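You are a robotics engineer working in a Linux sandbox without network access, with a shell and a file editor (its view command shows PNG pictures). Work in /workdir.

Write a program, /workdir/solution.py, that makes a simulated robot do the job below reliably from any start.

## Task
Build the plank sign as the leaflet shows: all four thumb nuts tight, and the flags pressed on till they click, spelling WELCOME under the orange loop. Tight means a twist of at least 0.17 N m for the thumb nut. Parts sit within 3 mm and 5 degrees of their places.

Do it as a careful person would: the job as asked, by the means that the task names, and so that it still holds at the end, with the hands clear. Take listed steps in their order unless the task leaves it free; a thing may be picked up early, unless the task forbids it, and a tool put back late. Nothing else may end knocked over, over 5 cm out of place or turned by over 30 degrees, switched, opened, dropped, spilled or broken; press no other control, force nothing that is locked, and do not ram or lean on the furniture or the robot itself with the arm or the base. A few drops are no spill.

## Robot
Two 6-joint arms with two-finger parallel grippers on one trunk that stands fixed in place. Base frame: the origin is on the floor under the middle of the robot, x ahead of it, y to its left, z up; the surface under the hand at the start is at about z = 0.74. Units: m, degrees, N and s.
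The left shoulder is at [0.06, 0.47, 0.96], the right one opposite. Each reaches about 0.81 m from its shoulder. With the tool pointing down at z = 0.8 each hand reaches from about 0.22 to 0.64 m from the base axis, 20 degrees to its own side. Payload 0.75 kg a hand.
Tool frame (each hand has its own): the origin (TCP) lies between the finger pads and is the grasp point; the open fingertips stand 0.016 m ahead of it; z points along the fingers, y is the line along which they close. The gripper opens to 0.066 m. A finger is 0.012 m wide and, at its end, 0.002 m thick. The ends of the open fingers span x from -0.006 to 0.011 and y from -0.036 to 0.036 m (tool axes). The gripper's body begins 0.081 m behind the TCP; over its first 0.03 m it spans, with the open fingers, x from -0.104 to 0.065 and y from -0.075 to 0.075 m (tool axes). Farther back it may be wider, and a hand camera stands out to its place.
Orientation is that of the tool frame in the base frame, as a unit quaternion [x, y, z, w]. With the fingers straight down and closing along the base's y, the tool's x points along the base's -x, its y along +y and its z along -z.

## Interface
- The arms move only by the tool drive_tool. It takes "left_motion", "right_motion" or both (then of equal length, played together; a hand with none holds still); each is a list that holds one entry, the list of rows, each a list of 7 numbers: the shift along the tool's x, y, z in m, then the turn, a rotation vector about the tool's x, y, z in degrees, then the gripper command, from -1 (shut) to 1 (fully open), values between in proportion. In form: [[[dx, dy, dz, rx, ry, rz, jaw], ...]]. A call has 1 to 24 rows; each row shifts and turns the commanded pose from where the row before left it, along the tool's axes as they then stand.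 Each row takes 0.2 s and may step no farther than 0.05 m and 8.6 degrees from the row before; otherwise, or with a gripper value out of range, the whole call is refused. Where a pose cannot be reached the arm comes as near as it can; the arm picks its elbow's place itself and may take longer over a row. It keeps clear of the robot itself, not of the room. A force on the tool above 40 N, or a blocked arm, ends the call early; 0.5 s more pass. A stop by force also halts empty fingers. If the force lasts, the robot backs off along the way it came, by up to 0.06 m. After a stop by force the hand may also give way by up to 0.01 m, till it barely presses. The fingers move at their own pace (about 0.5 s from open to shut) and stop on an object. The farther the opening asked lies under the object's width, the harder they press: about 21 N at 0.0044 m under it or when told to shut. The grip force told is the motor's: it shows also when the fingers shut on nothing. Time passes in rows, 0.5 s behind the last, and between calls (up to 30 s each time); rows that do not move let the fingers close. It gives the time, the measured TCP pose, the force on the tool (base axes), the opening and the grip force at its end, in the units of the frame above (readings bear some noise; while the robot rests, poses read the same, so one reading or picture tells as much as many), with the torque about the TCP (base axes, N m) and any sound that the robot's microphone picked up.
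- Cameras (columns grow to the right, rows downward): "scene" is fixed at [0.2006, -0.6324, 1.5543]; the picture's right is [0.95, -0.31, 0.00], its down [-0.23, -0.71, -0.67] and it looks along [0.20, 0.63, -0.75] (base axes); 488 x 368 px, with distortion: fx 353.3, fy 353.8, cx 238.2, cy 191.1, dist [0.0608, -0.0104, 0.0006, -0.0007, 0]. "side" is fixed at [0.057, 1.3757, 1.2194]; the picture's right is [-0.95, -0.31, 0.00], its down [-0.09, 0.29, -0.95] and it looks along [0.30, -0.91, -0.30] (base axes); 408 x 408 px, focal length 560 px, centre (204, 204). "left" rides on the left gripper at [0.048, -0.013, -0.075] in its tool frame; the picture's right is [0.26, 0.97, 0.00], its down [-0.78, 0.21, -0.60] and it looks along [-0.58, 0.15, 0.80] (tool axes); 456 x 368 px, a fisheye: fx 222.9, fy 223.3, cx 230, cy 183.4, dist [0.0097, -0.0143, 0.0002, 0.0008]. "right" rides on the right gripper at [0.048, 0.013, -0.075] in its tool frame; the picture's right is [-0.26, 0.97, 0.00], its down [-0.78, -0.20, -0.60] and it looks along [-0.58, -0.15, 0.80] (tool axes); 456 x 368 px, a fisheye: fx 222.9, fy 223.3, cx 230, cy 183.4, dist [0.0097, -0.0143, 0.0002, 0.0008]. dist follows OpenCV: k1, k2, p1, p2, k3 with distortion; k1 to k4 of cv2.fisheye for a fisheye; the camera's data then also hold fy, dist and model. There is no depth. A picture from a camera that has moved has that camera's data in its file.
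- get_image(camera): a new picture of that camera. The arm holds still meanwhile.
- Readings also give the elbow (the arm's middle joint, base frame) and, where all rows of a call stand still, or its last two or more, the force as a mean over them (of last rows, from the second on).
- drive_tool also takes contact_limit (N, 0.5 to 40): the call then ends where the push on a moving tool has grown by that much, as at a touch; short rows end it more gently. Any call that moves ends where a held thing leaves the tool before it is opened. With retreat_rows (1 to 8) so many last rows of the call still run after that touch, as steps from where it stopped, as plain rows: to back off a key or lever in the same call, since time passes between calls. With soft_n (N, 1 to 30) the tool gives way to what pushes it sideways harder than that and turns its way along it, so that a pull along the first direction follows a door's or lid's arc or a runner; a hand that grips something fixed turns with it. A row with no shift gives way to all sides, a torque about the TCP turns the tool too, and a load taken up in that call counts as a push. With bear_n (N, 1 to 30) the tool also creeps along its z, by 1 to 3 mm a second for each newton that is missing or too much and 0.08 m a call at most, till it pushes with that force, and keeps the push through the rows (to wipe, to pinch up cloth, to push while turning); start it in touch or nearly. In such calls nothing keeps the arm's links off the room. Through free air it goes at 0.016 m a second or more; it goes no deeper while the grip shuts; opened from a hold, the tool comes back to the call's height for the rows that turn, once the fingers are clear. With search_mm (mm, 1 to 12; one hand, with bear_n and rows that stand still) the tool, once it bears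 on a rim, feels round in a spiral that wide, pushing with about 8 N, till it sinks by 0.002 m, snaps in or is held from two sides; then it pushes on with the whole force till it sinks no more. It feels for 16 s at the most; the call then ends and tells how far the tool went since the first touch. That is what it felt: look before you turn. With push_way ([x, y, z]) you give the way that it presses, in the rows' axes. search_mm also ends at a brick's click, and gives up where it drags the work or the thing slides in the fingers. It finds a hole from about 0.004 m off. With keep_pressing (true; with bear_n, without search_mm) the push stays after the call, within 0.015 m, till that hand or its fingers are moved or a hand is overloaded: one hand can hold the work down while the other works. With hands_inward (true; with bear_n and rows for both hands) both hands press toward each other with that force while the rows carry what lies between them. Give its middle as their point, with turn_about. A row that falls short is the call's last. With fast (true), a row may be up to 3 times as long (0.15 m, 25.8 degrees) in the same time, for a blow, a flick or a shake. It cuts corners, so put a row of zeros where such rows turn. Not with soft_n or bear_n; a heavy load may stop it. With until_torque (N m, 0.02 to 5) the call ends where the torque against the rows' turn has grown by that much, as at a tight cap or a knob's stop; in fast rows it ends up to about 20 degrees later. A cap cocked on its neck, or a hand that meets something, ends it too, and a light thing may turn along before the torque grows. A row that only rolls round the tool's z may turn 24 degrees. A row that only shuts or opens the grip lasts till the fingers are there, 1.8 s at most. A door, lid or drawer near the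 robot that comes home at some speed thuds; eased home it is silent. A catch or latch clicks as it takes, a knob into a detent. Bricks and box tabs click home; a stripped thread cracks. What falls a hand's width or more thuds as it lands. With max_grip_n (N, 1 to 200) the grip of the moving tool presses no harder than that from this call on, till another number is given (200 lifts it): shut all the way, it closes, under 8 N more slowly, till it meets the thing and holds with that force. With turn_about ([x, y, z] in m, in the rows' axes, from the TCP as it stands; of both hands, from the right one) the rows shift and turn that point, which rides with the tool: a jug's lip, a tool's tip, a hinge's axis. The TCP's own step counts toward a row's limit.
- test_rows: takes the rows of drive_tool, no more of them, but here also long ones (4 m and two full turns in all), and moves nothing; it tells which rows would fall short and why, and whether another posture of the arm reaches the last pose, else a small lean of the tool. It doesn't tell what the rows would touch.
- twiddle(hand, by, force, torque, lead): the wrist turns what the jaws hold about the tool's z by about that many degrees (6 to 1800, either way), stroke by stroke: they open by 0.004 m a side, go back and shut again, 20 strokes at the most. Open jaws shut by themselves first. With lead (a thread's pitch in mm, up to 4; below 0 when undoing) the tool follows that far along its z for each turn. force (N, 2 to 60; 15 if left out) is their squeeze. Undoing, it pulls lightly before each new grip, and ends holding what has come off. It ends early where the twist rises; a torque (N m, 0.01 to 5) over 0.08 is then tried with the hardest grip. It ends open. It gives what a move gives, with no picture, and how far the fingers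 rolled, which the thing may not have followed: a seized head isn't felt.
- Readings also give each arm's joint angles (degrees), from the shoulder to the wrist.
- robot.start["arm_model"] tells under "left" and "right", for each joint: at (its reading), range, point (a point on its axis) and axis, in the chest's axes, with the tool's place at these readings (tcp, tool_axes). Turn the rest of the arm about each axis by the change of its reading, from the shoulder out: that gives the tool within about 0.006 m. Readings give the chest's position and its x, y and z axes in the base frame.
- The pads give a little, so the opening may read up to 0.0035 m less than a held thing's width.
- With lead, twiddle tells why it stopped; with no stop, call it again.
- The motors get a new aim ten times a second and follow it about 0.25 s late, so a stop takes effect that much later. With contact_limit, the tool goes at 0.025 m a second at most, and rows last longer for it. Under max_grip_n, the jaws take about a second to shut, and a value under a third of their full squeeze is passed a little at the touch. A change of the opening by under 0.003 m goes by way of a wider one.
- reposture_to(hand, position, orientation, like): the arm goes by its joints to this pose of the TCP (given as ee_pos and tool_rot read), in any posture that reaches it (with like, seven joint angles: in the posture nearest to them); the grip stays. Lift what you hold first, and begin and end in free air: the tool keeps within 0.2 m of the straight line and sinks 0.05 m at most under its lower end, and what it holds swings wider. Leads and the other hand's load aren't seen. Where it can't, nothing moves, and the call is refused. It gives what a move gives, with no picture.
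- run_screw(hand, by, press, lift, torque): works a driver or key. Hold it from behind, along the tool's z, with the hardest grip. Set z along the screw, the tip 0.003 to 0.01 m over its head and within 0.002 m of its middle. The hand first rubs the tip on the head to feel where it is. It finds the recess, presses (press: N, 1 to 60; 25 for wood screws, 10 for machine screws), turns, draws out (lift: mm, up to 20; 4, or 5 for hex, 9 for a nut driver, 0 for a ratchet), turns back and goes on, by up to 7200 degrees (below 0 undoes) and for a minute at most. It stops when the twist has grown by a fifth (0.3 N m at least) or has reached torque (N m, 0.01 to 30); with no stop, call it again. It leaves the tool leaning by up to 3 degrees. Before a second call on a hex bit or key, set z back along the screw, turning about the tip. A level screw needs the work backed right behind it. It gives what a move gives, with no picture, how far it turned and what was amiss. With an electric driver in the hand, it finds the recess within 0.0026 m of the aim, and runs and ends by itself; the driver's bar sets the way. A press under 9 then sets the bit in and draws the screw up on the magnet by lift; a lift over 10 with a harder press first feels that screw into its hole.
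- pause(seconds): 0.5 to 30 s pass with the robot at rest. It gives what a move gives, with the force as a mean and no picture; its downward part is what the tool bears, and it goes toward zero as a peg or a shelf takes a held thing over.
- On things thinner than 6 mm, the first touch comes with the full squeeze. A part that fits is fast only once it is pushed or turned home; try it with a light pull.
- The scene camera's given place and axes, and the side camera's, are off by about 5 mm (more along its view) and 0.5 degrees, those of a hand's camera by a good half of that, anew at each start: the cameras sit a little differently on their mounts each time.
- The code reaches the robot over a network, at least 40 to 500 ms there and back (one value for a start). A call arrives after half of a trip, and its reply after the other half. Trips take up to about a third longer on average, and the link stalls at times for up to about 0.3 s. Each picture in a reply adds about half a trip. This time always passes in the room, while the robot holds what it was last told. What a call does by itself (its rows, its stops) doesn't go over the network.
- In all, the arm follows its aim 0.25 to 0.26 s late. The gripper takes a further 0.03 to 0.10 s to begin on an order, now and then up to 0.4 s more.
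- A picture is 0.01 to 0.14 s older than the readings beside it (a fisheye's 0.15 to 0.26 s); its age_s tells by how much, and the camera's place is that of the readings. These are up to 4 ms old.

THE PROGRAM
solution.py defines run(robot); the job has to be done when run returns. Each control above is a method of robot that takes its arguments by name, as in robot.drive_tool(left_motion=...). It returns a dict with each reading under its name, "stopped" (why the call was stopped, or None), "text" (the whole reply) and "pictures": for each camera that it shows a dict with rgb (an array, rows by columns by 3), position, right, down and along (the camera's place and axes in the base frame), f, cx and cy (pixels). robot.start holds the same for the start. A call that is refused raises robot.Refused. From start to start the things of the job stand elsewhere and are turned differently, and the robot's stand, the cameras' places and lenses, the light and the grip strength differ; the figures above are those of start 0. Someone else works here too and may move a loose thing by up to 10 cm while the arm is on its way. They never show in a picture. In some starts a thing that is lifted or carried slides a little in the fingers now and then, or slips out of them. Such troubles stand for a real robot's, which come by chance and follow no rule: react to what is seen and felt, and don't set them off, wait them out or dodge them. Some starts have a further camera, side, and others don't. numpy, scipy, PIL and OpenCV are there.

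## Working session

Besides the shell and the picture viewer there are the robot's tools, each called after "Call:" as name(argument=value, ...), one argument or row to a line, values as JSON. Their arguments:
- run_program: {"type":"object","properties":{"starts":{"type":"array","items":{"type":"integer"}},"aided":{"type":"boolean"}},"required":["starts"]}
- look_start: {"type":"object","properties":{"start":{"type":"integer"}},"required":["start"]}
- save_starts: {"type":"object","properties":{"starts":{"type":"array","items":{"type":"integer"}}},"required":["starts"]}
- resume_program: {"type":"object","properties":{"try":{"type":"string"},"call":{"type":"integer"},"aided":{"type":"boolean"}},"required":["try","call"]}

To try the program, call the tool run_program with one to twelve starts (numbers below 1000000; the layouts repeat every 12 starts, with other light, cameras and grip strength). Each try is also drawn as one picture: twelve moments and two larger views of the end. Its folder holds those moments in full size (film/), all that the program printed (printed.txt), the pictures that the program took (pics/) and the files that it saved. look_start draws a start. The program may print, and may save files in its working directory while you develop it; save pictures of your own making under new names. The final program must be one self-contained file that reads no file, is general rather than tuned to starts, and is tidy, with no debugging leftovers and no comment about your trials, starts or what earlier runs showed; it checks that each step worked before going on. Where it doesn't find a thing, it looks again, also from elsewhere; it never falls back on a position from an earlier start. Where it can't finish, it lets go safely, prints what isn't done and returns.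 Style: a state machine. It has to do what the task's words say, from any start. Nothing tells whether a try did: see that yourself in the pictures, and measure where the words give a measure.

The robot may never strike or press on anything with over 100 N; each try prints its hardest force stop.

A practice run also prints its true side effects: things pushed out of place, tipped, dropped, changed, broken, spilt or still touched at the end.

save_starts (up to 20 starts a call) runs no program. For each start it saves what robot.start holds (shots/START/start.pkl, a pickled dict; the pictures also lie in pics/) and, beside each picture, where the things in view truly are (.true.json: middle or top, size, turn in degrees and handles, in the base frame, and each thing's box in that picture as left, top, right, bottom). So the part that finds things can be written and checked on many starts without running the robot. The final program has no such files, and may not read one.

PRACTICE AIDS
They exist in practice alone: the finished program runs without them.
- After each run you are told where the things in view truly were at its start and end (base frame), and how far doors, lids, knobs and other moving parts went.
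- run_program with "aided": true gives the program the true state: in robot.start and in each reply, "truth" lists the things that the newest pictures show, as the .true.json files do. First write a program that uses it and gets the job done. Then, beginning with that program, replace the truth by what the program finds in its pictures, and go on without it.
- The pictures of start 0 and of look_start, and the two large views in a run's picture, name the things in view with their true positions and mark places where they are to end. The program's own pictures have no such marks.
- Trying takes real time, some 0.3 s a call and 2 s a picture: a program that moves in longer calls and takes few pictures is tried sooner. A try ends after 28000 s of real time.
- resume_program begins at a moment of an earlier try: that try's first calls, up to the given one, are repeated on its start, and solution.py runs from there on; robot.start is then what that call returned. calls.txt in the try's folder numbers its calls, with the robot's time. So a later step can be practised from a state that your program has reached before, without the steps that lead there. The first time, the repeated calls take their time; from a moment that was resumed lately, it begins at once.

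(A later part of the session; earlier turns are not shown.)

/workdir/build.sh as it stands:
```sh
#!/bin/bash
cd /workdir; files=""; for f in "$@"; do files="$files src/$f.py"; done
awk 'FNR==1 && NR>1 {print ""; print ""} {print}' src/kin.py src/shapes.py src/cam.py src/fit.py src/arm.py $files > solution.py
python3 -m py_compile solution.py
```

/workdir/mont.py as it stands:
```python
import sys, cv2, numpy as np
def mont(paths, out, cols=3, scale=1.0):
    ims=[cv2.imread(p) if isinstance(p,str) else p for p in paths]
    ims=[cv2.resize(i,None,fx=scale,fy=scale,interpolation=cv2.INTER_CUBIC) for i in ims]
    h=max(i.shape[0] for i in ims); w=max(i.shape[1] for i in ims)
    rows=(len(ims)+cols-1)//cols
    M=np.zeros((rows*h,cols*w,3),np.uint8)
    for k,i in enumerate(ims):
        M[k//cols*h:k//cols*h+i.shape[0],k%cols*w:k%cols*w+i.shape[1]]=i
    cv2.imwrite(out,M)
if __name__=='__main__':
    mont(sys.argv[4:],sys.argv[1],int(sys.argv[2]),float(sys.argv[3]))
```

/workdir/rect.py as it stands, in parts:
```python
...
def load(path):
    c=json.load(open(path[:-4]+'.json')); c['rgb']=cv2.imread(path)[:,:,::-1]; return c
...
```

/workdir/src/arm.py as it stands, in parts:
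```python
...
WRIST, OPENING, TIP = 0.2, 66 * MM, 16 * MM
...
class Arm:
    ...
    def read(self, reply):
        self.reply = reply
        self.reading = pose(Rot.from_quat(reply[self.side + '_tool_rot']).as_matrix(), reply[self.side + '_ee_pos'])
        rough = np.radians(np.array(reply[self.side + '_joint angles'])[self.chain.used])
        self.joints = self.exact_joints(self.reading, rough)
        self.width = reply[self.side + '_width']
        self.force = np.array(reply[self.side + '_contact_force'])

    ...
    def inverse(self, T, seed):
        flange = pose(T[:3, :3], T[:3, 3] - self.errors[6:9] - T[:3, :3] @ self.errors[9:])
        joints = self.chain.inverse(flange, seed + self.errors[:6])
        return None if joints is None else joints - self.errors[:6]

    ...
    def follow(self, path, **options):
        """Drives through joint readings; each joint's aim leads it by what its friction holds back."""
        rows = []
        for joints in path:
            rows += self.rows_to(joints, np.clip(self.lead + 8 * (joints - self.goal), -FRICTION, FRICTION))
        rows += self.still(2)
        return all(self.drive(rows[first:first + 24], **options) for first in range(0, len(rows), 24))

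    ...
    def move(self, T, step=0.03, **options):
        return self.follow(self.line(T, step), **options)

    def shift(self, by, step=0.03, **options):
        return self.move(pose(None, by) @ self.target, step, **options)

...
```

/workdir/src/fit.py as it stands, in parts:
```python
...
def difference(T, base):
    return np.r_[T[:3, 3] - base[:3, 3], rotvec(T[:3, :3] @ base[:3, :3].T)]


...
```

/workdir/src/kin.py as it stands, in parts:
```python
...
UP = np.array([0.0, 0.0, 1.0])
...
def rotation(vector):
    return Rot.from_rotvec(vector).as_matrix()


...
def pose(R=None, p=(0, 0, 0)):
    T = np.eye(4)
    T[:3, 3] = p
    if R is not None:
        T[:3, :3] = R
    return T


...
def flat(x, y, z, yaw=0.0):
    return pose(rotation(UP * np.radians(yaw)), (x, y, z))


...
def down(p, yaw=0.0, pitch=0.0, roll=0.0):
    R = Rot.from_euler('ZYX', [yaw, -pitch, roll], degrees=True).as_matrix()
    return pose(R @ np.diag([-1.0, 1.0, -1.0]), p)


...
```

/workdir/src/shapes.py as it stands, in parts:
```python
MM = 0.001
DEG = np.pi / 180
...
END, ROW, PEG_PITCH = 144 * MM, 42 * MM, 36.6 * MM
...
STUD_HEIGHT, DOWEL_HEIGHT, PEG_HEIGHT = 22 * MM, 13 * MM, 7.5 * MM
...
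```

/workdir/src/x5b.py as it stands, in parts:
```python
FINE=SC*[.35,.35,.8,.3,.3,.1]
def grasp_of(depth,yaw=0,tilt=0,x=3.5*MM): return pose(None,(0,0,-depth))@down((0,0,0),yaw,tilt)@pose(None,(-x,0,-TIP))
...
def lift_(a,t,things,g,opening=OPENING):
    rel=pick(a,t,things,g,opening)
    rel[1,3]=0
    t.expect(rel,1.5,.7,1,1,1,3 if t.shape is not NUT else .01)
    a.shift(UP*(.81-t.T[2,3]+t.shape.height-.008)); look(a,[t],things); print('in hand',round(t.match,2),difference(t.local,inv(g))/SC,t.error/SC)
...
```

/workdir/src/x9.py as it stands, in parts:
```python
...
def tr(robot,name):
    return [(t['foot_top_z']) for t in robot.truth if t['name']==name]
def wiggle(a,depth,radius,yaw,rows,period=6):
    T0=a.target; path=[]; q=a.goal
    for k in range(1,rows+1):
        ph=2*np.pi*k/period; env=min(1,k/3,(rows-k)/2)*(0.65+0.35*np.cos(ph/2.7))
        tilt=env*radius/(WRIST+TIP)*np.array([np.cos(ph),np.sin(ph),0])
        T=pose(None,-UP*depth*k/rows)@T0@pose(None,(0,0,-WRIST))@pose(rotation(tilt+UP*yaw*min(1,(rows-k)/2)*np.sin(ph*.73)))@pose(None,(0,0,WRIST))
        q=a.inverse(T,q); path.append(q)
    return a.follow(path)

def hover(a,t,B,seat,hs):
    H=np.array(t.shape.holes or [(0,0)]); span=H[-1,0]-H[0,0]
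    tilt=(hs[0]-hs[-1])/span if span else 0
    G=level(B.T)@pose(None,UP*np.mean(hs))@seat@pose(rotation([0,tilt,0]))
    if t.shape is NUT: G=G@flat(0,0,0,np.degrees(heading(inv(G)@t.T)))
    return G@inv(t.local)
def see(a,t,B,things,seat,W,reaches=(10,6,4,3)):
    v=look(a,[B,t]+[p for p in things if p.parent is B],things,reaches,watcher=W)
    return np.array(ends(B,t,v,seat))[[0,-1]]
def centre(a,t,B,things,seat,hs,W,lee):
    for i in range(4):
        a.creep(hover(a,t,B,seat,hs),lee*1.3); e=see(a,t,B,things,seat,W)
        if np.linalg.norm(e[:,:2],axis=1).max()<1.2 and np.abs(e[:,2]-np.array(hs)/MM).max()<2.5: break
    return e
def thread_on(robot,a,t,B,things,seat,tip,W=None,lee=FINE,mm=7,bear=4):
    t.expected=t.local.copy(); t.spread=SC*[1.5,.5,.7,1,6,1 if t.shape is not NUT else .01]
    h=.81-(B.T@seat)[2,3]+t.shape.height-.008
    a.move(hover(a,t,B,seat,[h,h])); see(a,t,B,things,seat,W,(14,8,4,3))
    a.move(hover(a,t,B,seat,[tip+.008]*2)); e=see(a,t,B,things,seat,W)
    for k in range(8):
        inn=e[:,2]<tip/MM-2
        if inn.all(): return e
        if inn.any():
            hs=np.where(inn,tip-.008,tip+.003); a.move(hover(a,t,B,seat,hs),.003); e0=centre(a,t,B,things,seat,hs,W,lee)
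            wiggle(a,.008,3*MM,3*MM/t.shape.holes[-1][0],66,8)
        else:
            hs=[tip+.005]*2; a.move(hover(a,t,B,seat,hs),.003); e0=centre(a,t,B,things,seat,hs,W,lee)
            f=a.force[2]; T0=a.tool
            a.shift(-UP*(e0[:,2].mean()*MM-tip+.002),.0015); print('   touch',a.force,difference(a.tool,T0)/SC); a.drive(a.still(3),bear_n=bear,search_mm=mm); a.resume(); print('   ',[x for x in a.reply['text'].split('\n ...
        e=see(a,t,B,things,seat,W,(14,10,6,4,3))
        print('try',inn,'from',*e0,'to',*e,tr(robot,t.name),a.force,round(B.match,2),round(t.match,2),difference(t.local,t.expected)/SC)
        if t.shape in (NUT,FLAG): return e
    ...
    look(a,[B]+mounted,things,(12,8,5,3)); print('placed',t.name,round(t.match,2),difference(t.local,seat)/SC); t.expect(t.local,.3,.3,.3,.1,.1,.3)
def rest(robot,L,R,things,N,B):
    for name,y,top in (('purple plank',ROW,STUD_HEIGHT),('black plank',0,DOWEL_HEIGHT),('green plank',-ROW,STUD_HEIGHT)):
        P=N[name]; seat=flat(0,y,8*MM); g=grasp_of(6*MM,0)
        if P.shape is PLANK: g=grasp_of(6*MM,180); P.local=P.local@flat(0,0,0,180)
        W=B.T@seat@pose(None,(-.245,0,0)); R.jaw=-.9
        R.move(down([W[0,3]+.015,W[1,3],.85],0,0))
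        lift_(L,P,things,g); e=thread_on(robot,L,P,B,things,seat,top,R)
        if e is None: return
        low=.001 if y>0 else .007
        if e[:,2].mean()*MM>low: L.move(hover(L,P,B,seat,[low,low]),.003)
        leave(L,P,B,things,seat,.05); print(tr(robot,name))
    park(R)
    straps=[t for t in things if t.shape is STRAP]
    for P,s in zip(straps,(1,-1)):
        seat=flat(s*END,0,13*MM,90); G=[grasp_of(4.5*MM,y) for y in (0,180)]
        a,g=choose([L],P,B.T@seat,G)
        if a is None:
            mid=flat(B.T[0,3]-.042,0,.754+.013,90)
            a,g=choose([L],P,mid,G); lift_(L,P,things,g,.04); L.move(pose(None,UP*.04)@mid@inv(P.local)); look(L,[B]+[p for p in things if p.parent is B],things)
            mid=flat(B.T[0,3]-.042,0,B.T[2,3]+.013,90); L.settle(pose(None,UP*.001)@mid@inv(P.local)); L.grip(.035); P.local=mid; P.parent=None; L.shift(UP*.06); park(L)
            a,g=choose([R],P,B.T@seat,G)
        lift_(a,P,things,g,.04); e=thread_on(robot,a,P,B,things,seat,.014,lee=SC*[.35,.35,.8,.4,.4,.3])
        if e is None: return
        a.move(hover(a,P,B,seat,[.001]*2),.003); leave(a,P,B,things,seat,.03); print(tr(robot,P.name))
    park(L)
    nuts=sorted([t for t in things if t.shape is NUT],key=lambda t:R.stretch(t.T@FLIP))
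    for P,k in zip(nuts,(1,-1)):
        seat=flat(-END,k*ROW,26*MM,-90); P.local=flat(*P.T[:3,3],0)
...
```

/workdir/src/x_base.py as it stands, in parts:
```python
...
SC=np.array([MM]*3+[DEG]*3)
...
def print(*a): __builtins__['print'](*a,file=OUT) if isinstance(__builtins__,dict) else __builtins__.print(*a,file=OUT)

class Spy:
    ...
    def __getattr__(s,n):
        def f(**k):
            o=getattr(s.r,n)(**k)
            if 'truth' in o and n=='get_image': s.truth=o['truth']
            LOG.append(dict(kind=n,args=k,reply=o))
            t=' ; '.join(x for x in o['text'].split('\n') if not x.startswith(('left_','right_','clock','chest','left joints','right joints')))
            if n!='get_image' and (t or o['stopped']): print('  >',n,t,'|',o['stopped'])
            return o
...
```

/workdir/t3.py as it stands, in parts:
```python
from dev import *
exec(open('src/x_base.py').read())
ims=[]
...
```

```bash
cd /workdir; for r in runs/017_start5; do cat $r/out.txt | tail -n +26 | grep -v '^pick\|^at grasp\|^    \[' | cut -c1-420; done
```

```text
in hand 1.0 [-1.88  0.39 -1.16 -0.27 -0.27  0.41] [0.75 0.05 0.15 0.6  0.1  0.03]
   touch [ 0.7 -2.6 12.7] [ 0.17 -0.75 -2.4  -0.86 -0.54  0.02]
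  > drive_tool the left tool went since the first touch: [0.0001, 0.0029, -0.011] ; stopped in row 3 (left hand): it sank and bears again, or is held from two sides; the commanded pose is now the measured one | stopped in row 3 (left hand): it sank and bears again, or is held from two sides; the commanded pose is now the measured one
try [False False] from [-1.03 -0.5  26.29] [-1.03 -1.09 26.44] to [-0.95 -0.42  1.27] [-1.89 -3.25 24.37] [[0.754, 0.786]] [-0.6  2.   0.6] 0.87 0.98 [-0.44 -0.07 -0.21  0.37  4.82  0.27]
try [ True False] from [-0.46  1.6  13.76] [-0.7  -0.41 25.33] to [-0.73  0.75  1.01] [-1.21  4.43 17.12] [[0.754, 0.777]] [-2.   2.7  3.3] 0.85 0.97 [-0.28 -0.02 -0.39  0.83  6.96 -0.  ]
placed purple plank 1.0 [-1.95  0.23  0.03  0.07 -0.14  0.09]
[[0.754, 0.762]]
width 0.0396 26.0 [ 0.44 -0.99 -0.84 -0.18 -0.01 -0.11]
in hand 0.93 [ 0.01  0.41 -1.73  0.15  0.03  0.06] [0.11 0.03 0.11 0.32 0.05 0.03]
   touch [-0.3  1.3  3.9] [ 0.91  0.45 -5.67  0.03 -0.06 -0.06]
  > drive_tool the left tool went since the first touch: [-0.0004, 0.0016, -0.0045] ; stopped in row 3 (left hand): it sank and bears again, or is held from two sides; the commanded pose is now the measured one | stopped in row 3 (left hand): it sank and bears again, or is held from two sides; the commanded pose is now the measured one
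try [False False] from [-1.44  0.42 17.82] [-1.44  0.13 18.33] to [ 2.49 -0.82  0.44] [ 2.49 -0.53 -0.83] [[0.754, 0.77]] [-4.9  7.   0.9] 0.92 0.89 [ 0.07 -0.01  3.67  0.31  1.28  0.45]
placed black plank 0.25 [ 0.42  1.86  0.71  0.11 -0.6   1.39]
[[0.781, 0.805]]
  > drive_tool stops so far: 1, the hardest at 40 N ; stopped in row 2 (left hand): the force on the tool passed its limit at 40 N (the readings are from after the stop); the commanded pose is now the measured one | stopped in row 2 (left hand): the force on the tool passed its limit at 40 N (the readings are from after the stop); the commanded pose is now the measured one
  > drive_tool stops so far: 1, the hardest at 40 N | None
  > drive_tool stops so far: 2, the hardest at 40 N ; stopped in row 2 (left hand): the force on the tool passed its limit at 40 N (the readings are from after the stop); the commanded pose is now the measured one | stopped in row 2 (left hand): the force on the tool passed its limit at 40 N (the readings are from after the stop); the commanded pose is now the measured one
  > drive_tool stops so far: 3, the hardest at 46 N ; stopped in row 3 (left hand): the force on the tool passed its limit at 46 N (the readings are from after the stop); the commanded pose is now the measured one | stopped in row 3 (left hand): the force on the tool passed its limit at 46 N (the readings are from after the stop); the commanded pose is now the measured one
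  > drive_tool stops so far: 3, the hardest at 46 N | None
width 0.0224 26.3 [12.55 -0.41 26.61 -0.59 -2.46  0.68]
  > drive_tool stops so far: 3, the hardest at 46 N | None
in hand 0.15 [11.01 -0.63 24.7  -0.65  2.    0.5 ] [1.38 0.13 0.48 0.84 0.33 0.13]
  > drive_tool stops so far: 3, the hardest at 46 N ; stopped in row 18 (left hand): the held thing left the tool; the commanded pose is now the measured one | stopped in row 18 (left hand): the held thing left the tool; the commanded pose is now the measured one
  > drive_tool stops so far: 3, the hardest at 46 N | None
  > drive_tool stops so far: 3, the hardest at 46 N | None
  > drive_tool stops so far: 3, the hardest at 46 N | None
  > drive_tool stops so far: 3, the hardest at 46 N | None
  > drive_tool stops so far: 3, the hardest at 46 N | None
  > drive_tool stops so far: 3, the hardest at 46 N | None
  > drive_tool stops so far: 3, the hardest at 46 N | None
  > drive_tool stops so far: 3, the hardest at 46 N | None
  > drive_tool stops so far: 3, the hardest at 46 N | None
  > drive_tool stops so far: 3, the hardest at 46 N | None
  > drive_tool stops so far: 3, the hardest at 46 N | None
  > drive_tool stops so far: 3, the hardest at 46 N | None
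  > drive_tool stops so far: 3, the hardest at 46 N | None
  > drive_tool stops so far: 3, the hardest at 46 N | None
  > drive_tool stops so far: 3, the hardest at 46 N | None
  > drive_tool stops so far: 3, the hardest at 46 N | None
  > drive_tool stops so far: 3, the hardest at 46 N | None
  > drive_tool stops so far: 3, the hardest at 46 N | None
  > drive_tool stops so far: 3, the hardest at 46 N | None
  > drive_tool stops so far: 3, the hardest at 46 N | None
  > drive_tool stops so far: 3, the hardest at 46 N | None
  > drive_tool stops so far: 3, the hardest at 46 N | None
  > drive_tool stops so far: 3, the hardest at 46 N | None
   touch [ 2.  -2.7  4.4] [ 0.81 -0.75 -2.66 -0.68 -0.65 -0.01]
  > drive_tool the left tool went since the first touch: [-0.0009, 0.0006, 0.0002] ; stops so far: 3, the hardest at 46 N | None
try [False False] from [-0.72 -2.58 31.92] [-0.87  0.35 22.84] to [ -0.14  -1.55 -33.26] [ -0.16  -3.13 -30.23] [[0.756, 0.764]] [ 14.1 -13.9   5.7] 0.31 0.0 [ 0.3  -0.03  0.01  0.02  2.78  0.36]
  > drive_tool stops so far: 3, the hardest at 46 N | None
  > drive_tool stops so far: 3, the hardest at 46 N | None
  > drive_tool stops so far: 3, the hardest at 46 N | None
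placed green plank 0.09 [-0.01  0.2  -0.5  -0.03 -0.05 -1.31]
[[0.756, 0.764]]
  > drive_tool stops so far: 3, the hardest at 46 N | None
  > drive_tool stops so far: 3, the hardest at 46 N | None
  > drive_tool stops so far: 3, the hardest at 46 N | None
  > drive_tool stops so far: 3, the hardest at 46 N | None
  > drive_tool stops so far: 3, the hardest at 46 N | None
  > drive_tool stops so far: 3, the hardest at 46 N | None
  > drive_tool stops so far: 3, the hardest at 46 N | None
  > drive_tool stops so far: 3, the hardest at 46 N | None
  > drive_tool stops so far: 3, the hardest at 46 N | None
  > drive_tool stops so far: 3, the hardest at 46 N | None
width 0.0188 26.4 [-0.69  0.67  0.54 -0.16 -0.13  0.21]
  > drive_tool stops so far: 3, the hardest at 46 N | None
in hand 0.8 [-0.46  0.16 -0.67  0.23  0.38  0.24] [0.09 0.05 0.15 0.82 0.18 0.06]
  > drive_tool stops so far: 3, the hardest at 46 N | None
  > drive_tool stops so far: 3, the hardest at 46 N | None
  > drive_tool stops so far: 3, the hardest at 46 N | None
  > drive_tool stops so far: 3, the hardest at 46 N | None
  > drive_tool stops so far: 3, the hardest at 46 N | None
  > drive_tool stops so far: 3, the hardest at 46 N | None
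  > drive_tool stops so far: 3, the hardest at 46 N | None
  > drive_tool stops so far: 3, the hardest at 46 N | None
  > drive_tool stops so far: 3, the hardest at 46 N | None
  > drive_tool stops so far: 3, the hardest at 46 N | None
  > drive_tool stops so far: 3, the hardest at 46 N | None
  > drive_tool stops so far: 3, the hardest at 46 N | None
  > drive_tool stops so far: 3, the hardest at 46 N | None
  > drive_tool stops so far: 3, the hardest at 46 N | None
  > drive_tool stops so far: 3, the hardest at 46 N | None
  > drive_tool stops so far: 3, the hardest at 46 N | None
  > drive_tool stops so far: 3, the hardest at 46 N | None
  > drive_tool stops so far: 3, the hardest at 46 N | None
  > drive_tool stops so far: 3, the hardest at 46 N | None
  > drive_tool stops so far: 3, the hardest at 46 N | None
  > drive_tool stops so far: 3, the hardest at 46 N | None
   touch [-1.  -0.4 14.4] [ 0.83 -0.37 -4.13 -0.24 -0.53  0.14]
  > drive_tool the left tool went since the first touch: [0.0034, -0.0037, -0.0012] ; stops so far: 3, the hardest at 46 N | None
try [False False] from [ 0.48 -0.23 20.79] [-0.74 -0.24 20.7 ] to [-6.57 -7.38 16.44] [-7.   -7.38 17.32] [[0.76, 0.768], [0.756, 0.761]] [-5.3  6.9  7.2] 0.5 1.0 [-0.06  0.1   0.02 -0.11 -0.9  -0.01]
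  > drive_tool stops so far: 3, the hardest at 46 N | None
  > drive_tool stops so far: 3, the hardest at 46 N | None
  > drive_tool stops so far: 3, the hardest at 46 N | None
  > drive_tool stops so far: 3, the hardest at 46 N | None
  > drive_tool stops so far: 3, the hardest at 46 N | None
  > drive_tool stops so far: 3, the hardest at 46 N | None
  > drive_tool stops so far: 3, the hardest at 46 N | None
  > drive_tool stops so far: 3, the hardest at 46 N | None
  > drive_tool stops so far: 3, the hardest at 46 N | None
  > drive_tool stops so far: 3, the hardest at 46 N | None
  > drive_tool stops so far: 3, the hardest at 46 N | None
  > drive_tool stops so far: 3, the hardest at 46 N | None
   touch [-0.2 -0.7 19.4] [ 2.07 -2.22 -1.06 -0.64 -0.71  0.12]
  > drive_tool the left tool went since the first touch: [0.0089, 0.0045, 0.0007] ; stops so far: 3, the hardest at 46 N | None
try [False False] from [-0.7  -0.33 17.96] [-0.65 -0.33 18.19] to [ 0.13 -8.81 15.36] [-0.31 -8.82 16.32] [[0.761, 0.769], [0.756, 0.761]] [-6.   4.1  7.3] 0.5 1.0 [-0.05  0.11  0.02 -0.09 -1.12  0.06]
  > drive_tool stops so far: 3, the hardest at 46 N | None
  > drive_tool stops so far: 3, the hardest at 46 N | None
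  > drive_tool stops so far: 3, the hardest at 46 N | None
  > drive_tool stops so far: 3, the hardest at 46 N | None
  > drive_tool stops so far: 3, the hardest at 46 N | None
  > drive_tool stops so far: 3, the hardest at 46 N | None
  > drive_tool stops so far: 3, the hardest at 46 N | None
  > drive_tool stops so far: 3, the hardest at 46 N | None
  > drive_tool stops so far: 3, the hardest at 46 N | None
  > drive_tool stops so far: 3, the hardest at 46 N | None
  > drive_tool stops so far: 3, the hardest at 46 N | None
  > drive_tool stops so far: 3, the hardest at 46 N | None
  > drive_tool stops so far: 3, the hardest at 46 N | None
  > drive_tool stops so far: 3, the hardest at 46 N | None
   touch [ 0.5  0.8 28.7] [-0.35  1.33 -0.14 -0.03 -0.2   0.06]
  > drive_tool the left tool went since the first touch: [0.011, 0.0042, 0.0005] ; stops so far: 3, the hardest at 46 N | None
try [False False] from [-1.51 -0.46 19.03] [-1.03 -0.47 19.02] to [ 2.56 -8.22 15.56] [ 2.31 -8.24 16.88] [[0.761, 0.769], [0.756, 0.761]] [-6.4  6.8  7.9] 0.57 1.0 [-0.07  0.11  0.02 -0.25 -0.61  0.15]
  > drive_tool stops so far: 3, the hardest at 46 N | None
  > drive_tool stops so far: 3, the hardest at 46 N | None
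  > drive_tool stops so far: 3, the hardest at 46 N | None
  > drive_tool stops so far: 3, the hardest at 46 N | None
  > drive_tool stops so far: 3, the hardest at 46 N | None
  > drive_tool stops so far: 3, the hardest at 46 N | None
   touch [-0.2 -1.6 17.5] [ 1.17  0.37 -1.36 -0.31 -0.29  0.52]
  > drive_tool the left tool went since the first touch: [-0.001, -0.0048, -0.0009] ; stops so far: 3, the hardest at 46 N | None
try [False False] from [-0.71  0.87 17.79] [-0.23  0.87 17.73] to [-4.39 -1.86 17.56] [-3.7  -1.87 16.59] [[0.76, 0.766], [0.756, 0.761]] [ 6.7 -8.6 10.3] 0.56 1.0 [-0.07  0.12  0.06  0.08 -0.64  0.14]
  > drive_tool stops so far: 3, the hardest at 46 N | None
  > drive_tool stops so far: 3, the hardest at 46 N | None
  > drive_tool stops so far: 3, the hardest at 46 N | None
  > drive_tool stops so far: 3, the hardest at 46 N | None
  > drive_tool stops so far: 3, the hardest at 46 N | None
  > drive_tool stops so far: 3, the hardest at 46 N | None
  > drive_tool stops so far: 3, the hardest at 46 N | None
  > drive_tool stops so far: 3, the hardest at 46 N | None
  > drive_tool stops so far: 3, the hardest at 46 N | None
  > drive_tool stops so far: 3, the hardest at 46 N | None
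  > drive_tool stops so far: 3, the hardest at 46 N | None
   touch [-1.6  1.7 25.6] [ 1.1   0.4  -0.56 -0.17 -0.4  -0.27]
  > drive_tool the left tool went since the first touch: [0.0049, -0.0032, -0.0003] ; stops so far: 3, the hardest at 46 N | None
try [False False] from [ 0.03  0.87 17.65] [-0.72  0.87 18.45] to [-2.3  -6.3  18.69] [-2.52 -6.3  19.39] [[0.759, 0.766], [0.756, 0.761]] [-7.4  9.1  7.2] 0.64 1.0 [-0.12  0.12 -0.01  0.09 -0.01  0.22]
  > drive_tool stops so far: 3, the hardest at 46 N | None
  > drive_tool stops so far: 3, the hardest at 46 N | None
  > drive_tool stops so far: 3, the hardest at 46 N | None
  > drive_tool stops so far: 3, the hardest at 46 N | None
  > drive_tool stops so far: 3, the hardest at 46 N | None
  > drive_tool stops so far: 3, the hardest at 46 N | None
  > drive_tool stops so far: 3, the hardest at 46 N | None
  > drive_tool stops so far: 3, the hardest at 46 N | None
  > drive_tool stops so far: 3, the hardest at 46 N | None
  > drive_tool stops so far: 3, the hardest at 46 N | None
  > drive_tool stops so far: 3, the hardest at 46 N | None
  > drive_tool stops so far: 3, the hardest at 46 N | None
  > drive_tool stops so far: 3, the hardest at 46 N | None
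  > drive_tool stops so far: 3, the hardest at 46 N | None
  > drive_tool stops so far: 3, the hardest at 46 N | None
  > drive_tool stops so far: 3, the hardest at 46 N | None
  > drive_tool stops so far: 3, the hardest at 46 N | None
  > drive_tool stops so far: 3, the hardest at 46 N | None
  > drive_tool stops so far: 3, the hardest at 46 N | None
  > drive_tool stops so far: 4, the hardest at 46 N ; stopped in row 2 (left hand): the force on the tool passed its limit at 40 N (the readings are from after the stop); the commanded pose is now the measured one | stopped in row 2 (left hand): the force on the tool passed its limit at 40 N (the readings are from after the stop); the commanded pose is now the measured one
  > drive_tool stops so far: 4, the hardest at 46 N | None
  > drive_tool stops so far: 4, the hardest at 46 N | None
  > drive_tool stops so far: 4, the hardest at 46 N | None
  > drive_tool stops so far: 4, the hardest at 46 N | None
  > drive_tool stops so far: 5, the hardest at 46 N ; stopped in row 2 (left hand): the force on the tool passed its limit at 40 N (the readings are from after the stop); the commanded pose is now the measured one | stopped in row 2 (left hand): the force on the tool passed its limit at 40 N (the readings are from after the stop); the commanded pose is now the measured one
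  > drive_tool stops so far: 5, the hardest at 46 N | None
   touch [-4.9  4.4 30.9] [ 0.69  1.06 -0.33 -0.13 -0.28  0.21]
  > drive_tool the left tool went since the first touch: [-0.0018, -0.0086, -0.0004] ; stops so far: 5, the hardest at 46 N | None
try [False False] from [-0.99 -2.9  20.11] [-1.   -2.9  19.62] to [-10.99  -1.16  18.71] [-11.76  -1.16  18.18] [[0.759, 0.765], [0.756, 0.761]] [10.6 -6.1  5.1] 0.55 1.0 [-0.11  0.12  0.06 -0.23 -0.06  0.24]
  > drive_tool stops so far: 5, the hardest at 46 N | None
  > drive_tool stops so far: 5, the hardest at 46 N | None
  > drive_tool stops so far: 5, the hardest at 46 N | None
  > drive_tool stops so far: 5, the hardest at 46 N | None
  > drive_tool stops so far: 5, the hardest at 46 N | None
  > drive_tool stops so far: 5, the hardest at 46 N | None
  > drive_tool stops so far: 5, the hardest at 46 N | None
  > drive_tool stops so far: 5, the hardest at 46 N | None
  > drive_tool stops so far: 5, the hardest at 46 N | None
  > drive_tool stops so far: 5, the hardest at 46 N | None
  > drive_tool stops so far: 5, the hardest at 46 N | None
  > drive_tool stops so far: 6, the hardest at 46 N ; stopped in row 2 (left hand): the force on the tool passed its limit at 40 N (the readings are from after the stop); the commanded pose is now the measured one | stopped in row 2 (left hand): the force on the tool passed its limit at 40 N (the readings are from after the stop); the commanded pose is now the measured one
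  > drive_tool stops so far: 6, the hardest at 46 N | None
  > drive_tool stops so far: 6, the hardest at 46 N | None
  > drive_tool stops so far: 6, the hardest at 46 N | None
  > drive_tool stops so far: 7, the hardest at 46 N ; stopped in row 2 (left hand): the force on the tool passed its limit at 40 N (the readings are from after the stop); the commanded pose is now the measured one | stopped in row 2 (left hand): the force on the tool passed its limit at 40 N (the readings are from after the stop); the commanded pose is now the measured one
  > drive_tool stops so far: 7, the hardest at 46 N | None
  > drive_tool stops so far: 7, the hardest at 46 N | None
  > drive_tool stops so far: 7, the hardest at 46 N | None
  > drive_tool stops so far: 8, the hardest at 46 N ; stopped in row 2 (left hand): the force on the tool passed its limit at 40 N (the readings are from after the stop); the commanded pose is now the measured one | stopped in row 2 (left hand): the force on the tool passed its limit at 40 N (the readings are from after the stop); the commanded pose is now the measured one
  > drive_tool stops so far: 8, the hardest at 46 N | None
   touch [-7.1  5.4 39.4] [ 2.25 -1.25 -0.81 -0.68 -0.78  0.32]
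  > drive_tool the left tool went since the first touch: [0.0043, -0.0023, -0.0001] ; stops so far: 8, the hardest at 46 N | None
try [False False] from [-0.96 -1.98 25.73] [-1.52 -1.98 24.73] to [-2.88 -8.36 24.59] [-1.74 -8.37 25.27] [[0.759, 0.765], [0.756, 0.761]] [-5.3  5.3 11.5] 0.5 0.99 [-0.11  0.11 -0.07 -0.4  -0.62  0.21]
  > drive_tool stops so far: 8, the hardest at 46 N | None
  > drive_tool stops so far: 8, the hardest at 46 N | None
  > drive_tool stops so far: 9, the hardest at 46 N ; stopped in row 2 (left hand): the force on the tool passed its limit at 41 N (the readings are from after the stop); the commanded pose is now the measured one | stopped in row 2 (left hand): the force on the tool passed its limit at 41 N (the readings are from after the stop); the commanded pose is now the measured one
  > drive_tool stops so far: 9, the hardest at 46 N | None
  > drive_tool stops so far: 9, the hardest at 46 N | None
  > drive_tool stops so far: 9, the hardest at 46 N | None
  > drive_tool stops so far: 10, the hardest at 48 N ; stopped in row 2 (left hand): the force on the tool passed its limit at 48 N (the readings are from after the stop); the commanded pose is now the measured one | stopped in row 2 (left hand): the force on the tool passed its limit at 48 N (the readings are from after the stop); the commanded pose is now the measured one
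  > drive_tool stops so far: 10, the hardest at 48 N | None
  > drive_tool stops so far: 10, the hardest at 48 N | None
  > drive_tool stops so far: 11, the hardest at 48 N ; stopped in row 2 (left hand): the force on the tool passed its limit at 43 N (the readings are from after the stop); the commanded pose is now the measured one | stopped in row 2 (left hand): the force on the tool passed its limit at 43 N (the readings are from after the stop); the commanded pose is now the measured one
  > drive_tool stops so far: 11, the hardest at 48 N | None
  > drive_tool stops so far: 11, the hardest at 48 N | None
  > drive_tool stops so far: 12, the hardest at 48 N ; stopped in row 2 (left hand): the force on the tool passed its limit at 40 N (the readings are from after the stop); the commanded pose is now the measured one | stopped in row 2 (left hand): the force on the tool passed its limit at 40 N (the readings are from after the stop); the commanded pose is now the measured one
  > drive_tool stops so far: 13, the hardest at 48 N ; stopped in row 10 (left hand): the force on the tool passed its limit at 40 N (the readings are from after the stop); the commanded pose is now the measured one | stopped in row 10 (left hand): the force on the tool passed its limit at 40 N (the readings are from after the stop); the commanded pose is now the measured one
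   touch [ 2.  -1.9  4.6] [ 0.56  0.89  0.07  0.04 -0.3  -0.36]
  > drive_tool the left tool went since the first touch: [0.0017, -0.0082, -0.0002] ; stops so far: 13, the hardest at 48 N | None
try [False False] from [-1.17 -9.15 28.37] [-0.61 -9.16 27.14] to [ -8.42 -13.33  27.25] [ -9.84 -13.34  27.62] [[0.759, 0.765], [0.756, 0.761]] [-0.3  6.   6.3] 0.08 0.96 [ 0.06  0.1  -0.27 -0.22 -3.53  0.55]
```

```bash
cd /workdir; grep -v '^pick\|^at grasp\|^    \[\|stops so far' runs/017_start17/out.txt | sed -n 17,34p | cut -c1-260; python3 - <<'E'
import pickle,glob
L=pickle.load(open('runs/017_start5/log.pkl','rb'))
k=[i for i,l in enumerate(L) if 'search_mm' in l.get('args',{})][1]
for i in range(k-1,k+9):
    r=L[i]['reply']
    if 'left_width' in r: print(i,r['left_ee_pos'],r['left_width'],r['left_gripper_force'],r['left_contact_force'])
    else: print(i,[(t['name'][:6],t['centre'],t['tilt'],t['foot_top_z']) for t in r['truth'] if t['name'] in('black plank','purple plank','sign backing board')])
import os
from mont import mont
f=[x for x in sorted(glob.glob('runs/017_start5/o*.jpg')) if k<int(x[-8:-4])<k+10]
mont(f,'v/a.png',1,.8)
E
```

```text
in hand 1.0 [-1.04  0.21 -0.95  0.3  -0.37 -0.01] [0.74 0.05 0.16 0.66 0.1  0.03]
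   touch [-0.7  0.1  8.4] [-0.87 -0.35 -4.21 -0.05 -0.   -0.1 ]
  > drive_tool the left tool went since the first touch: [-0.0046, 0.004, -0.0109] ; stopped in row 3 (left hand): it sank and bears again, or is held from two sides; the commanded pose is now the measured one | stopped in row 3 (left hand): it sank and bears 
try [False False] from [-1.63  0.16 28.87] [-1.65  2.59 27.35] to [-1.4   0.78  1.08] [-2.31  6.71 23.27] [[0.754, 0.786]] [-1.6  2.2 -0.3] 0.82 0.91 [ 1.42  0.01 -0.63  0.41  5.21 -0.03]
try [ True False] from [-0.71  0.34 13.47] [-1.02 -0.21 27.  ] to [-0.95 -1.19  6.77] [-1.28  4.43 19.35] [[0.76, 0.779]] [-2.2  2.9  4.1] 0.67 0.96 [-1.29 -0.02 -0.31  0.21  5.99 -0.01]
placed purple plank 0.99 [-1.99 -0.22  0.01  0.08 -0.08  0.1 ]
[[0.754, 0.762]]
width 0.0398 24.9 [ 0.21  0.36 -0.16  0.12  0.03 -0.2 ]
in hand 0.98 [ 0.52  0.19 -0.31  0.05 -0.25 -0.33] [0.1  0.03 0.11 0.33 0.05 0.03]
   touch [-1.8  3.2  4.1] [ 0.26  0.26 -2.87 -0.01 -0.45 -0.24]
  > drive_tool the left tool went since the first touch: [0.0037, -0.0033, -0.0054] | None
try [False False] from [-0.56  0.17 17.84] [-0.56  0.12 16.95] to [ 1.64 -1.05  1.57] [ 1.64 -0.78  0.94] [[0.755, 0.772]] [-2.5  4.3  9.4] 0.88 0.89 [-0.16  0.04 -0.43  0.52  1.09  0.08]
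placed black plank 0.16 [-1.23  1.07 -6.18  0.63 -0.51  0.04]
[[0.779, 0.803]]
width 0.0395 24.6 [ 8.57  2.98 20.14 -0.45 -1.54  1.15]
in hand 0.37 [ 7.   -1.09 19.86 -0.63  0.85  0.9 ] [1.14 0.07 0.41 0.84 0.3  0.05]
try [ True False] from [-0.75  0.88 16.98] [-0.98 -2.64 28.05] to [-0.39  3.39  5.03] [-0.78 -0.34 19.38] [[0.756, 0.764]] [-1.6  1.8  1.7] 0.48 0.41 [-2.31 -0.84  0.2  -0.36  1.66 -0.28]
placed green plank 0.95 [ 1.02 -1.49  4.15 -0.42 -0.37  2.04]
220 [0.3459, 0.0644, 0.784] 0.0396 25.3 [-0.3, 1.3, 3.9]
221 [0.3456, 0.0653, 0.7726] 0.0396 25.8 [-4.9, 7.0, 0.9]
222 [('sign b', [0.329, 0.072, 0.758], 0, [0.74, 0.776]), ('purple', [0.306, 0.073, 0.758], 0, [0.754, 0.762]), ('black ', [0.35, 0.08, 0.762], 1, [0.754, 0.77])]
223 [('sign b', [0.329, 0.072, 0.758], 0, [0.74, 0.776]), ('purple', [0.306, 0.073, 0.758], 0, [0.754, 0.762]), ('black ', [0.35, 0.08, 0.762], 1, [0.754, 0.77])]
224 [0.3464, 0.0664, 0.7729] 0.0496 0.0 [-4.5, 7.5, 0.4]
225 [0.3444, 0.0691, 0.8059] 0.0496 0.0 [2.4, -4.9, -12.4]
226 [0.3446, 0.069, 0.8065] 0.0656 0.0 [3.7, -6.9, -12.7]
227 [('sign b', [0.314, 0.076, 0.791], 6, [0.763, 0.819]), ('purple', [0.291, 0.077, 0.794], 4, [0.786, 0.801]), ('black ', [0.336, 0.083, 0.793], 7, [0.781, 0.805])]
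228 [0.3446, 0.0686, 0.8072] 0.0656 0.0 [4.7, -6.3, -11.9]
229 [0.4763, 0.29, 0.8243] 0.0656 0.0 [-12.1, 5.3, -3.1]
```

View /workdir/v/a.png

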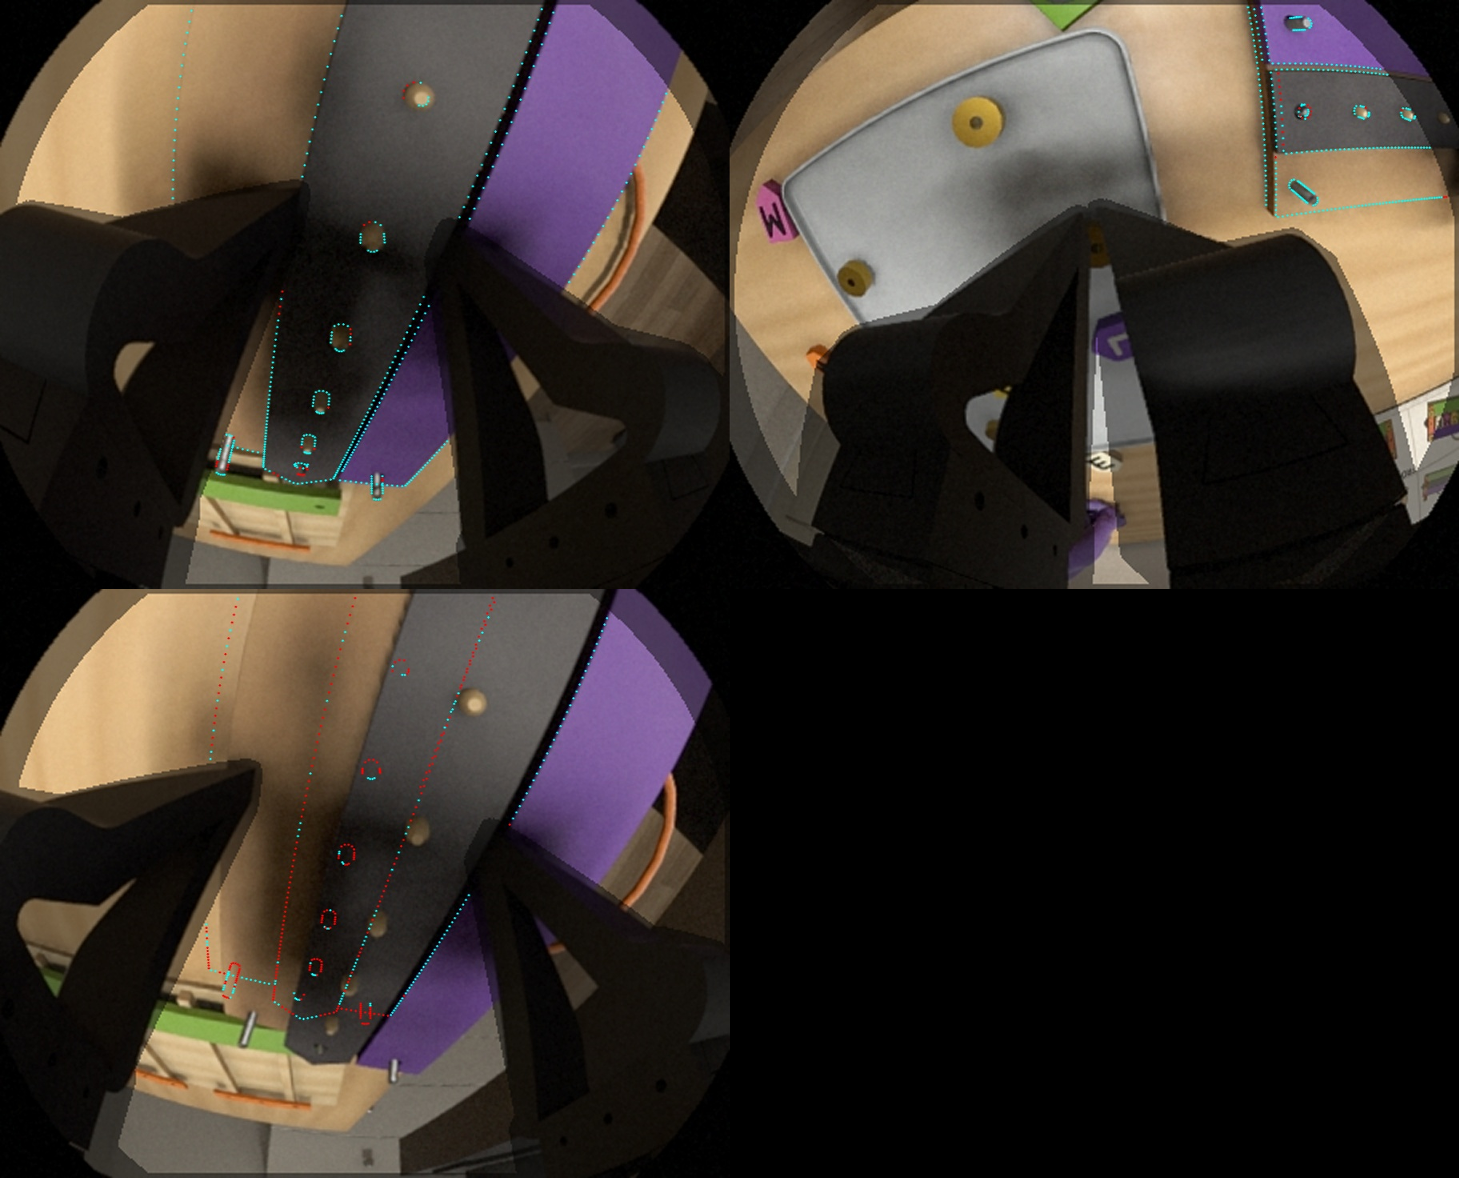

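```bash
cd /workdir; python3 - <<'E'
s=open('src/x_base.py').read()
s=s.replace("'left joints','right joints')))","'left joints','right joints','stops so far','stopped in')))")
open('src/x_base.py','w').write(s)
s=open('src/x9.py').read()
a=s.index("def wiggle("); b=s.index("def hover(")
s=s[:a]+'''def wiggle(a,depth,radius,yaw,chunks,period=12):
    T0=a.target; rows=22*chunks; base=a.force[2]
    for c in range(chunks):
        path=[]; q=a.goal
        for k in range(22*c+1,22*c+23):
            ph=2*np.pi*k/period; env=min(1,(rows-k)/3)
            tilt=env*radius/(WRIST+TIP)*np.sin(ph)*np.array([np.cos(ph*.22),np.sin(ph*.22),0])
            T=pose(None,-UP*depth*k/rows)@T0@pose(None,(0,0,-WRIST))@pose(rotation(tilt+UP*yaw*env*k/rows*np.sin(ph*1.37)))@pose(None,(0,0,WRIST))
            q=a.inverse(T,q); path.append(q)
        if not a.follow(path) or a.force[2]-base>8: break
    return c
'''+s[b:]
s=s[:s.index("def thread_on(")]
s+='''
def rest(robot,L,R,things,N,B):
    name,y,tip='purple plank',ROW,STUD_HEIGHT
    P=N[name]; seat=flat(0,y,8*MM); g=grasp_of(5*MM,180); P.local=P.local@flat(0,0,0,180)
    W=B.T@seat@pose(None,(-.245,0,0)); R.jaw=-.9
    R.move(down([W[0,3]+.015,W[1,3],.85],0,0))
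    lift_(L,P,things,g); t=P; a=L; W=R; lee=FINE
    t.expected=t.local.copy(); t.spread=SC*[1.5,.5,.7,1,6,1]
    a.move(hover(a,t,B,seat,[.048]*2)); see(a,t,B,things,seat,W,(14,8,4,3))
    for k in range(12):
        S=k%3; hs=np.array([[5,13],[5,13],[6,6]][S])*MM+tip
        a.move(hover(a,t,B,seat,hs+.002)); see(a,t,B,things,seat,W); e0=centre(a,t,B,things,seat,hs,W,lee)
        L.shift(-UP*(e0[:,2].min()-24)*MM,.0015); z0=tr(robot,name); e1=see(a,t,B,things,seat,W)
        if S==0: c=wiggle(L,.012,2.5*MM,.8*DEG,6)
        if S==1: c=wiggle(L,.012,4*MM,1.2*DEG,6)
        if S==2: c=wiggle(L,.008,4*MM,1.2*DEG,5)
        e=see(a,t,B,things,seat,W,(14,10,6,4,3))
        print('S',S,c,'from',*e1.round(1),'to',*e.round(1),tr(robot,name),L.force[2],round(B.match,2),round(P.match,2),(difference(P.local,P.expected)/SC)[[0,2,4]])
        L.shift(UP*(tip+.014-e[:,2].mean()*MM),.004); see(a,t,B,things,seat,W,(14,10,6,4,3))
'''
open('src/x10.py','w').write(s)
E
./build.sh x_base x5b x6 x10
```

```text
(no output)
```

Call:
run_program(
  starts=[5,17],
  aided=true,
)

```text
start 5: the program ran to its end; ended at 712 s after 477 calls; force stops 0; side effects: we top is still touched; picture: runs/018_start5/film.png
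truly, at the start (base frame, m): sign backing board middle [0.481, 0.051, 0.758], turned 43.0 degrees; purple plank middle [0.473, 0.361, 0.76], turned 5.0 degrees; black plank middle [0.475, 0.43, 0.764], turned 5.0 degrees; green plank middle [0.479, 0.293, 0.76], turned 5.0 degrees; end strap middle [0.386, 0.483, 0.758], turned -85.0 degrees; end strap middle [0.545, 0.499, 0.758], turned -85.0 degrees; thumb nut middle [0.375, -0.347, 0.75], turned -66.0 degrees; thumb nut middle [0.556, -0.319, 0.75], turned -139.0 degrees; thumb nut middle [0.317, -0.22, 0.75], turned -58.0 degrees; thumb nut middle [0.397, -0.184, 0.75], turned 9.0 degrees; orange letter flag middle [0.446, -0.464, 0.746], turned -48.0 degrees; cream letter flag middle [0.45, -0.341, 0.75], turned -168.0 degrees; purple letter flag middle [0.468, -0.185, 0.75], turned 10.0 degrees; green letter flag middle [0.264, -0.157, 0.746], turned -154.0 degrees; yellow letter flag middle [0.483, -0.277, 0.75], turned -93.0 degrees; pink letter flag middle [0.304, -0.395, 0.746], turned -104.0 degrees
truly, at the end (base frame, m): sign backing board middle [0.332, 0.076, 0.758], turned 86.0 degrees; purple plank middle [0.315, 0.078, 0.787], turned -94.0 degrees; black plank middle [0.475, 0.43, 0.764], turned 5.0 degrees; green plank middle [0.479, 0.293, 0.76], turned 5.0 degrees; end strap middle [0.386, 0.483, 0.758], turned -85.0 degrees; end strap middle [0.545, 0.499, 0.758], turned -85.0 degrees; thumb nut middle [0.375, -0.347, 0.75], turned -66.0 degrees; thumb nut middle [0.556, -0.319, 0.75], turned -139.0 degrees; thumb nut middle [0.317, -0.22, 0.75], turned -58.0 degrees; thumb nut middle [0.397, -0.184, 0.75], turned 9.0 degrees; orange letter flag middle [0.446, -0.464, 0.746], turned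 -48.0 degrees; cream letter flag middle [0.45, -0.341, 0.75], turned -168.0 degrees; purple letter flag middle [0.468, -0.185, 0.75], turned 10.0 degrees; green letter flag middle [0.264, -0.157, 0.746], turned -154.0 degrees; yellow letter flag middle [0.483, -0.277, 0.75], turned -93.0 degrees; pink letter flag middle [0.304, -0.395, 0.746], turned -104.0 degrees

start 17: the program ran to its end; ended at 709 s after 481 calls; force stops 0; side effects: we top is still touched; picture: runs/018_start17/film.png
truly, at the start (base frame, m): sign backing board middle [0.481, 0.051, 0.758], turned 43.0 degrees; purple plank middle [0.473, 0.361, 0.76], turned 5.0 degrees; black plank middle [0.475, 0.43, 0.764], turned 5.0 degrees; green plank middle [0.479, 0.293, 0.76], turned 5.0 degrees; end strap middle [0.386, 0.483, 0.758], turned -85.0 degrees; end strap middle [0.545, 0.499, 0.758], turned -85.0 degrees; thumb nut middle [0.375, -0.347, 0.75], turned -66.0 degrees; thumb nut middle [0.556, -0.319, 0.75], turned -139.0 degrees; thumb nut middle [0.317, -0.22, 0.75], turned -58.0 degrees; thumb nut middle [0.397, -0.184, 0.75], turned 9.0 degrees; orange letter flag middle [0.446, -0.464, 0.746], turned -48.0 degrees; cream letter flag middle [0.45, -0.341, 0.75], turned -168.0 degrees; purple letter flag middle [0.468, -0.185, 0.75], turned 10.0 degrees; green letter flag middle [0.264, -0.157, 0.746], turned -154.0 degrees; yellow letter flag middle [0.483, -0.277, 0.75], turned -93.0 degrees; pink letter flag middle [0.304, -0.395, 0.746], turned -104.0 degrees
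truly, at the end (base frame, m): sign backing board middle [0.326, 0.063, 0.758], turned 86.0 degrees; purple plank middle [0.307, 0.063, 0.783], turned -93.0 degrees; black plank middle [0.475, 0.43, 0.764], turned 5.0 degrees; green plank middle [0.479, 0.293, 0.76], turned 5.0 degrees; end strap middle [0.386, 0.483, 0.758], turned -85.0 degrees; end strap middle [0.545, 0.499, 0.758], turned -85.0 degrees; thumb nut middle [0.375, -0.347, 0.75], turned -66.0 degrees; thumb nut middle [0.556, -0.319, 0.75], turned -139.0 degrees; thumb nut middle [0.317, -0.22, 0.75], turned -58.0 degrees; thumb nut middle [0.397, -0.184, 0.75], turned 9.0 degrees; orange letter flag middle [0.446, -0.464, 0.746], turned -48.0 degrees; cream letter flag middle [0.45, -0.341, 0.75], turned -168.0 degrees; purple letter flag middle [0.468, -0.185, 0.75], turned 10.0 degrees; green letter flag middle [0.264, -0.157, 0.746], turned -154.0 degrees; yellow letter flag middle [0.483, -0.277, 0.75], turned -93.0 degrees; pink letter flag middle [0.304, -0.395, 0.746], turned -104.0 degrees
```

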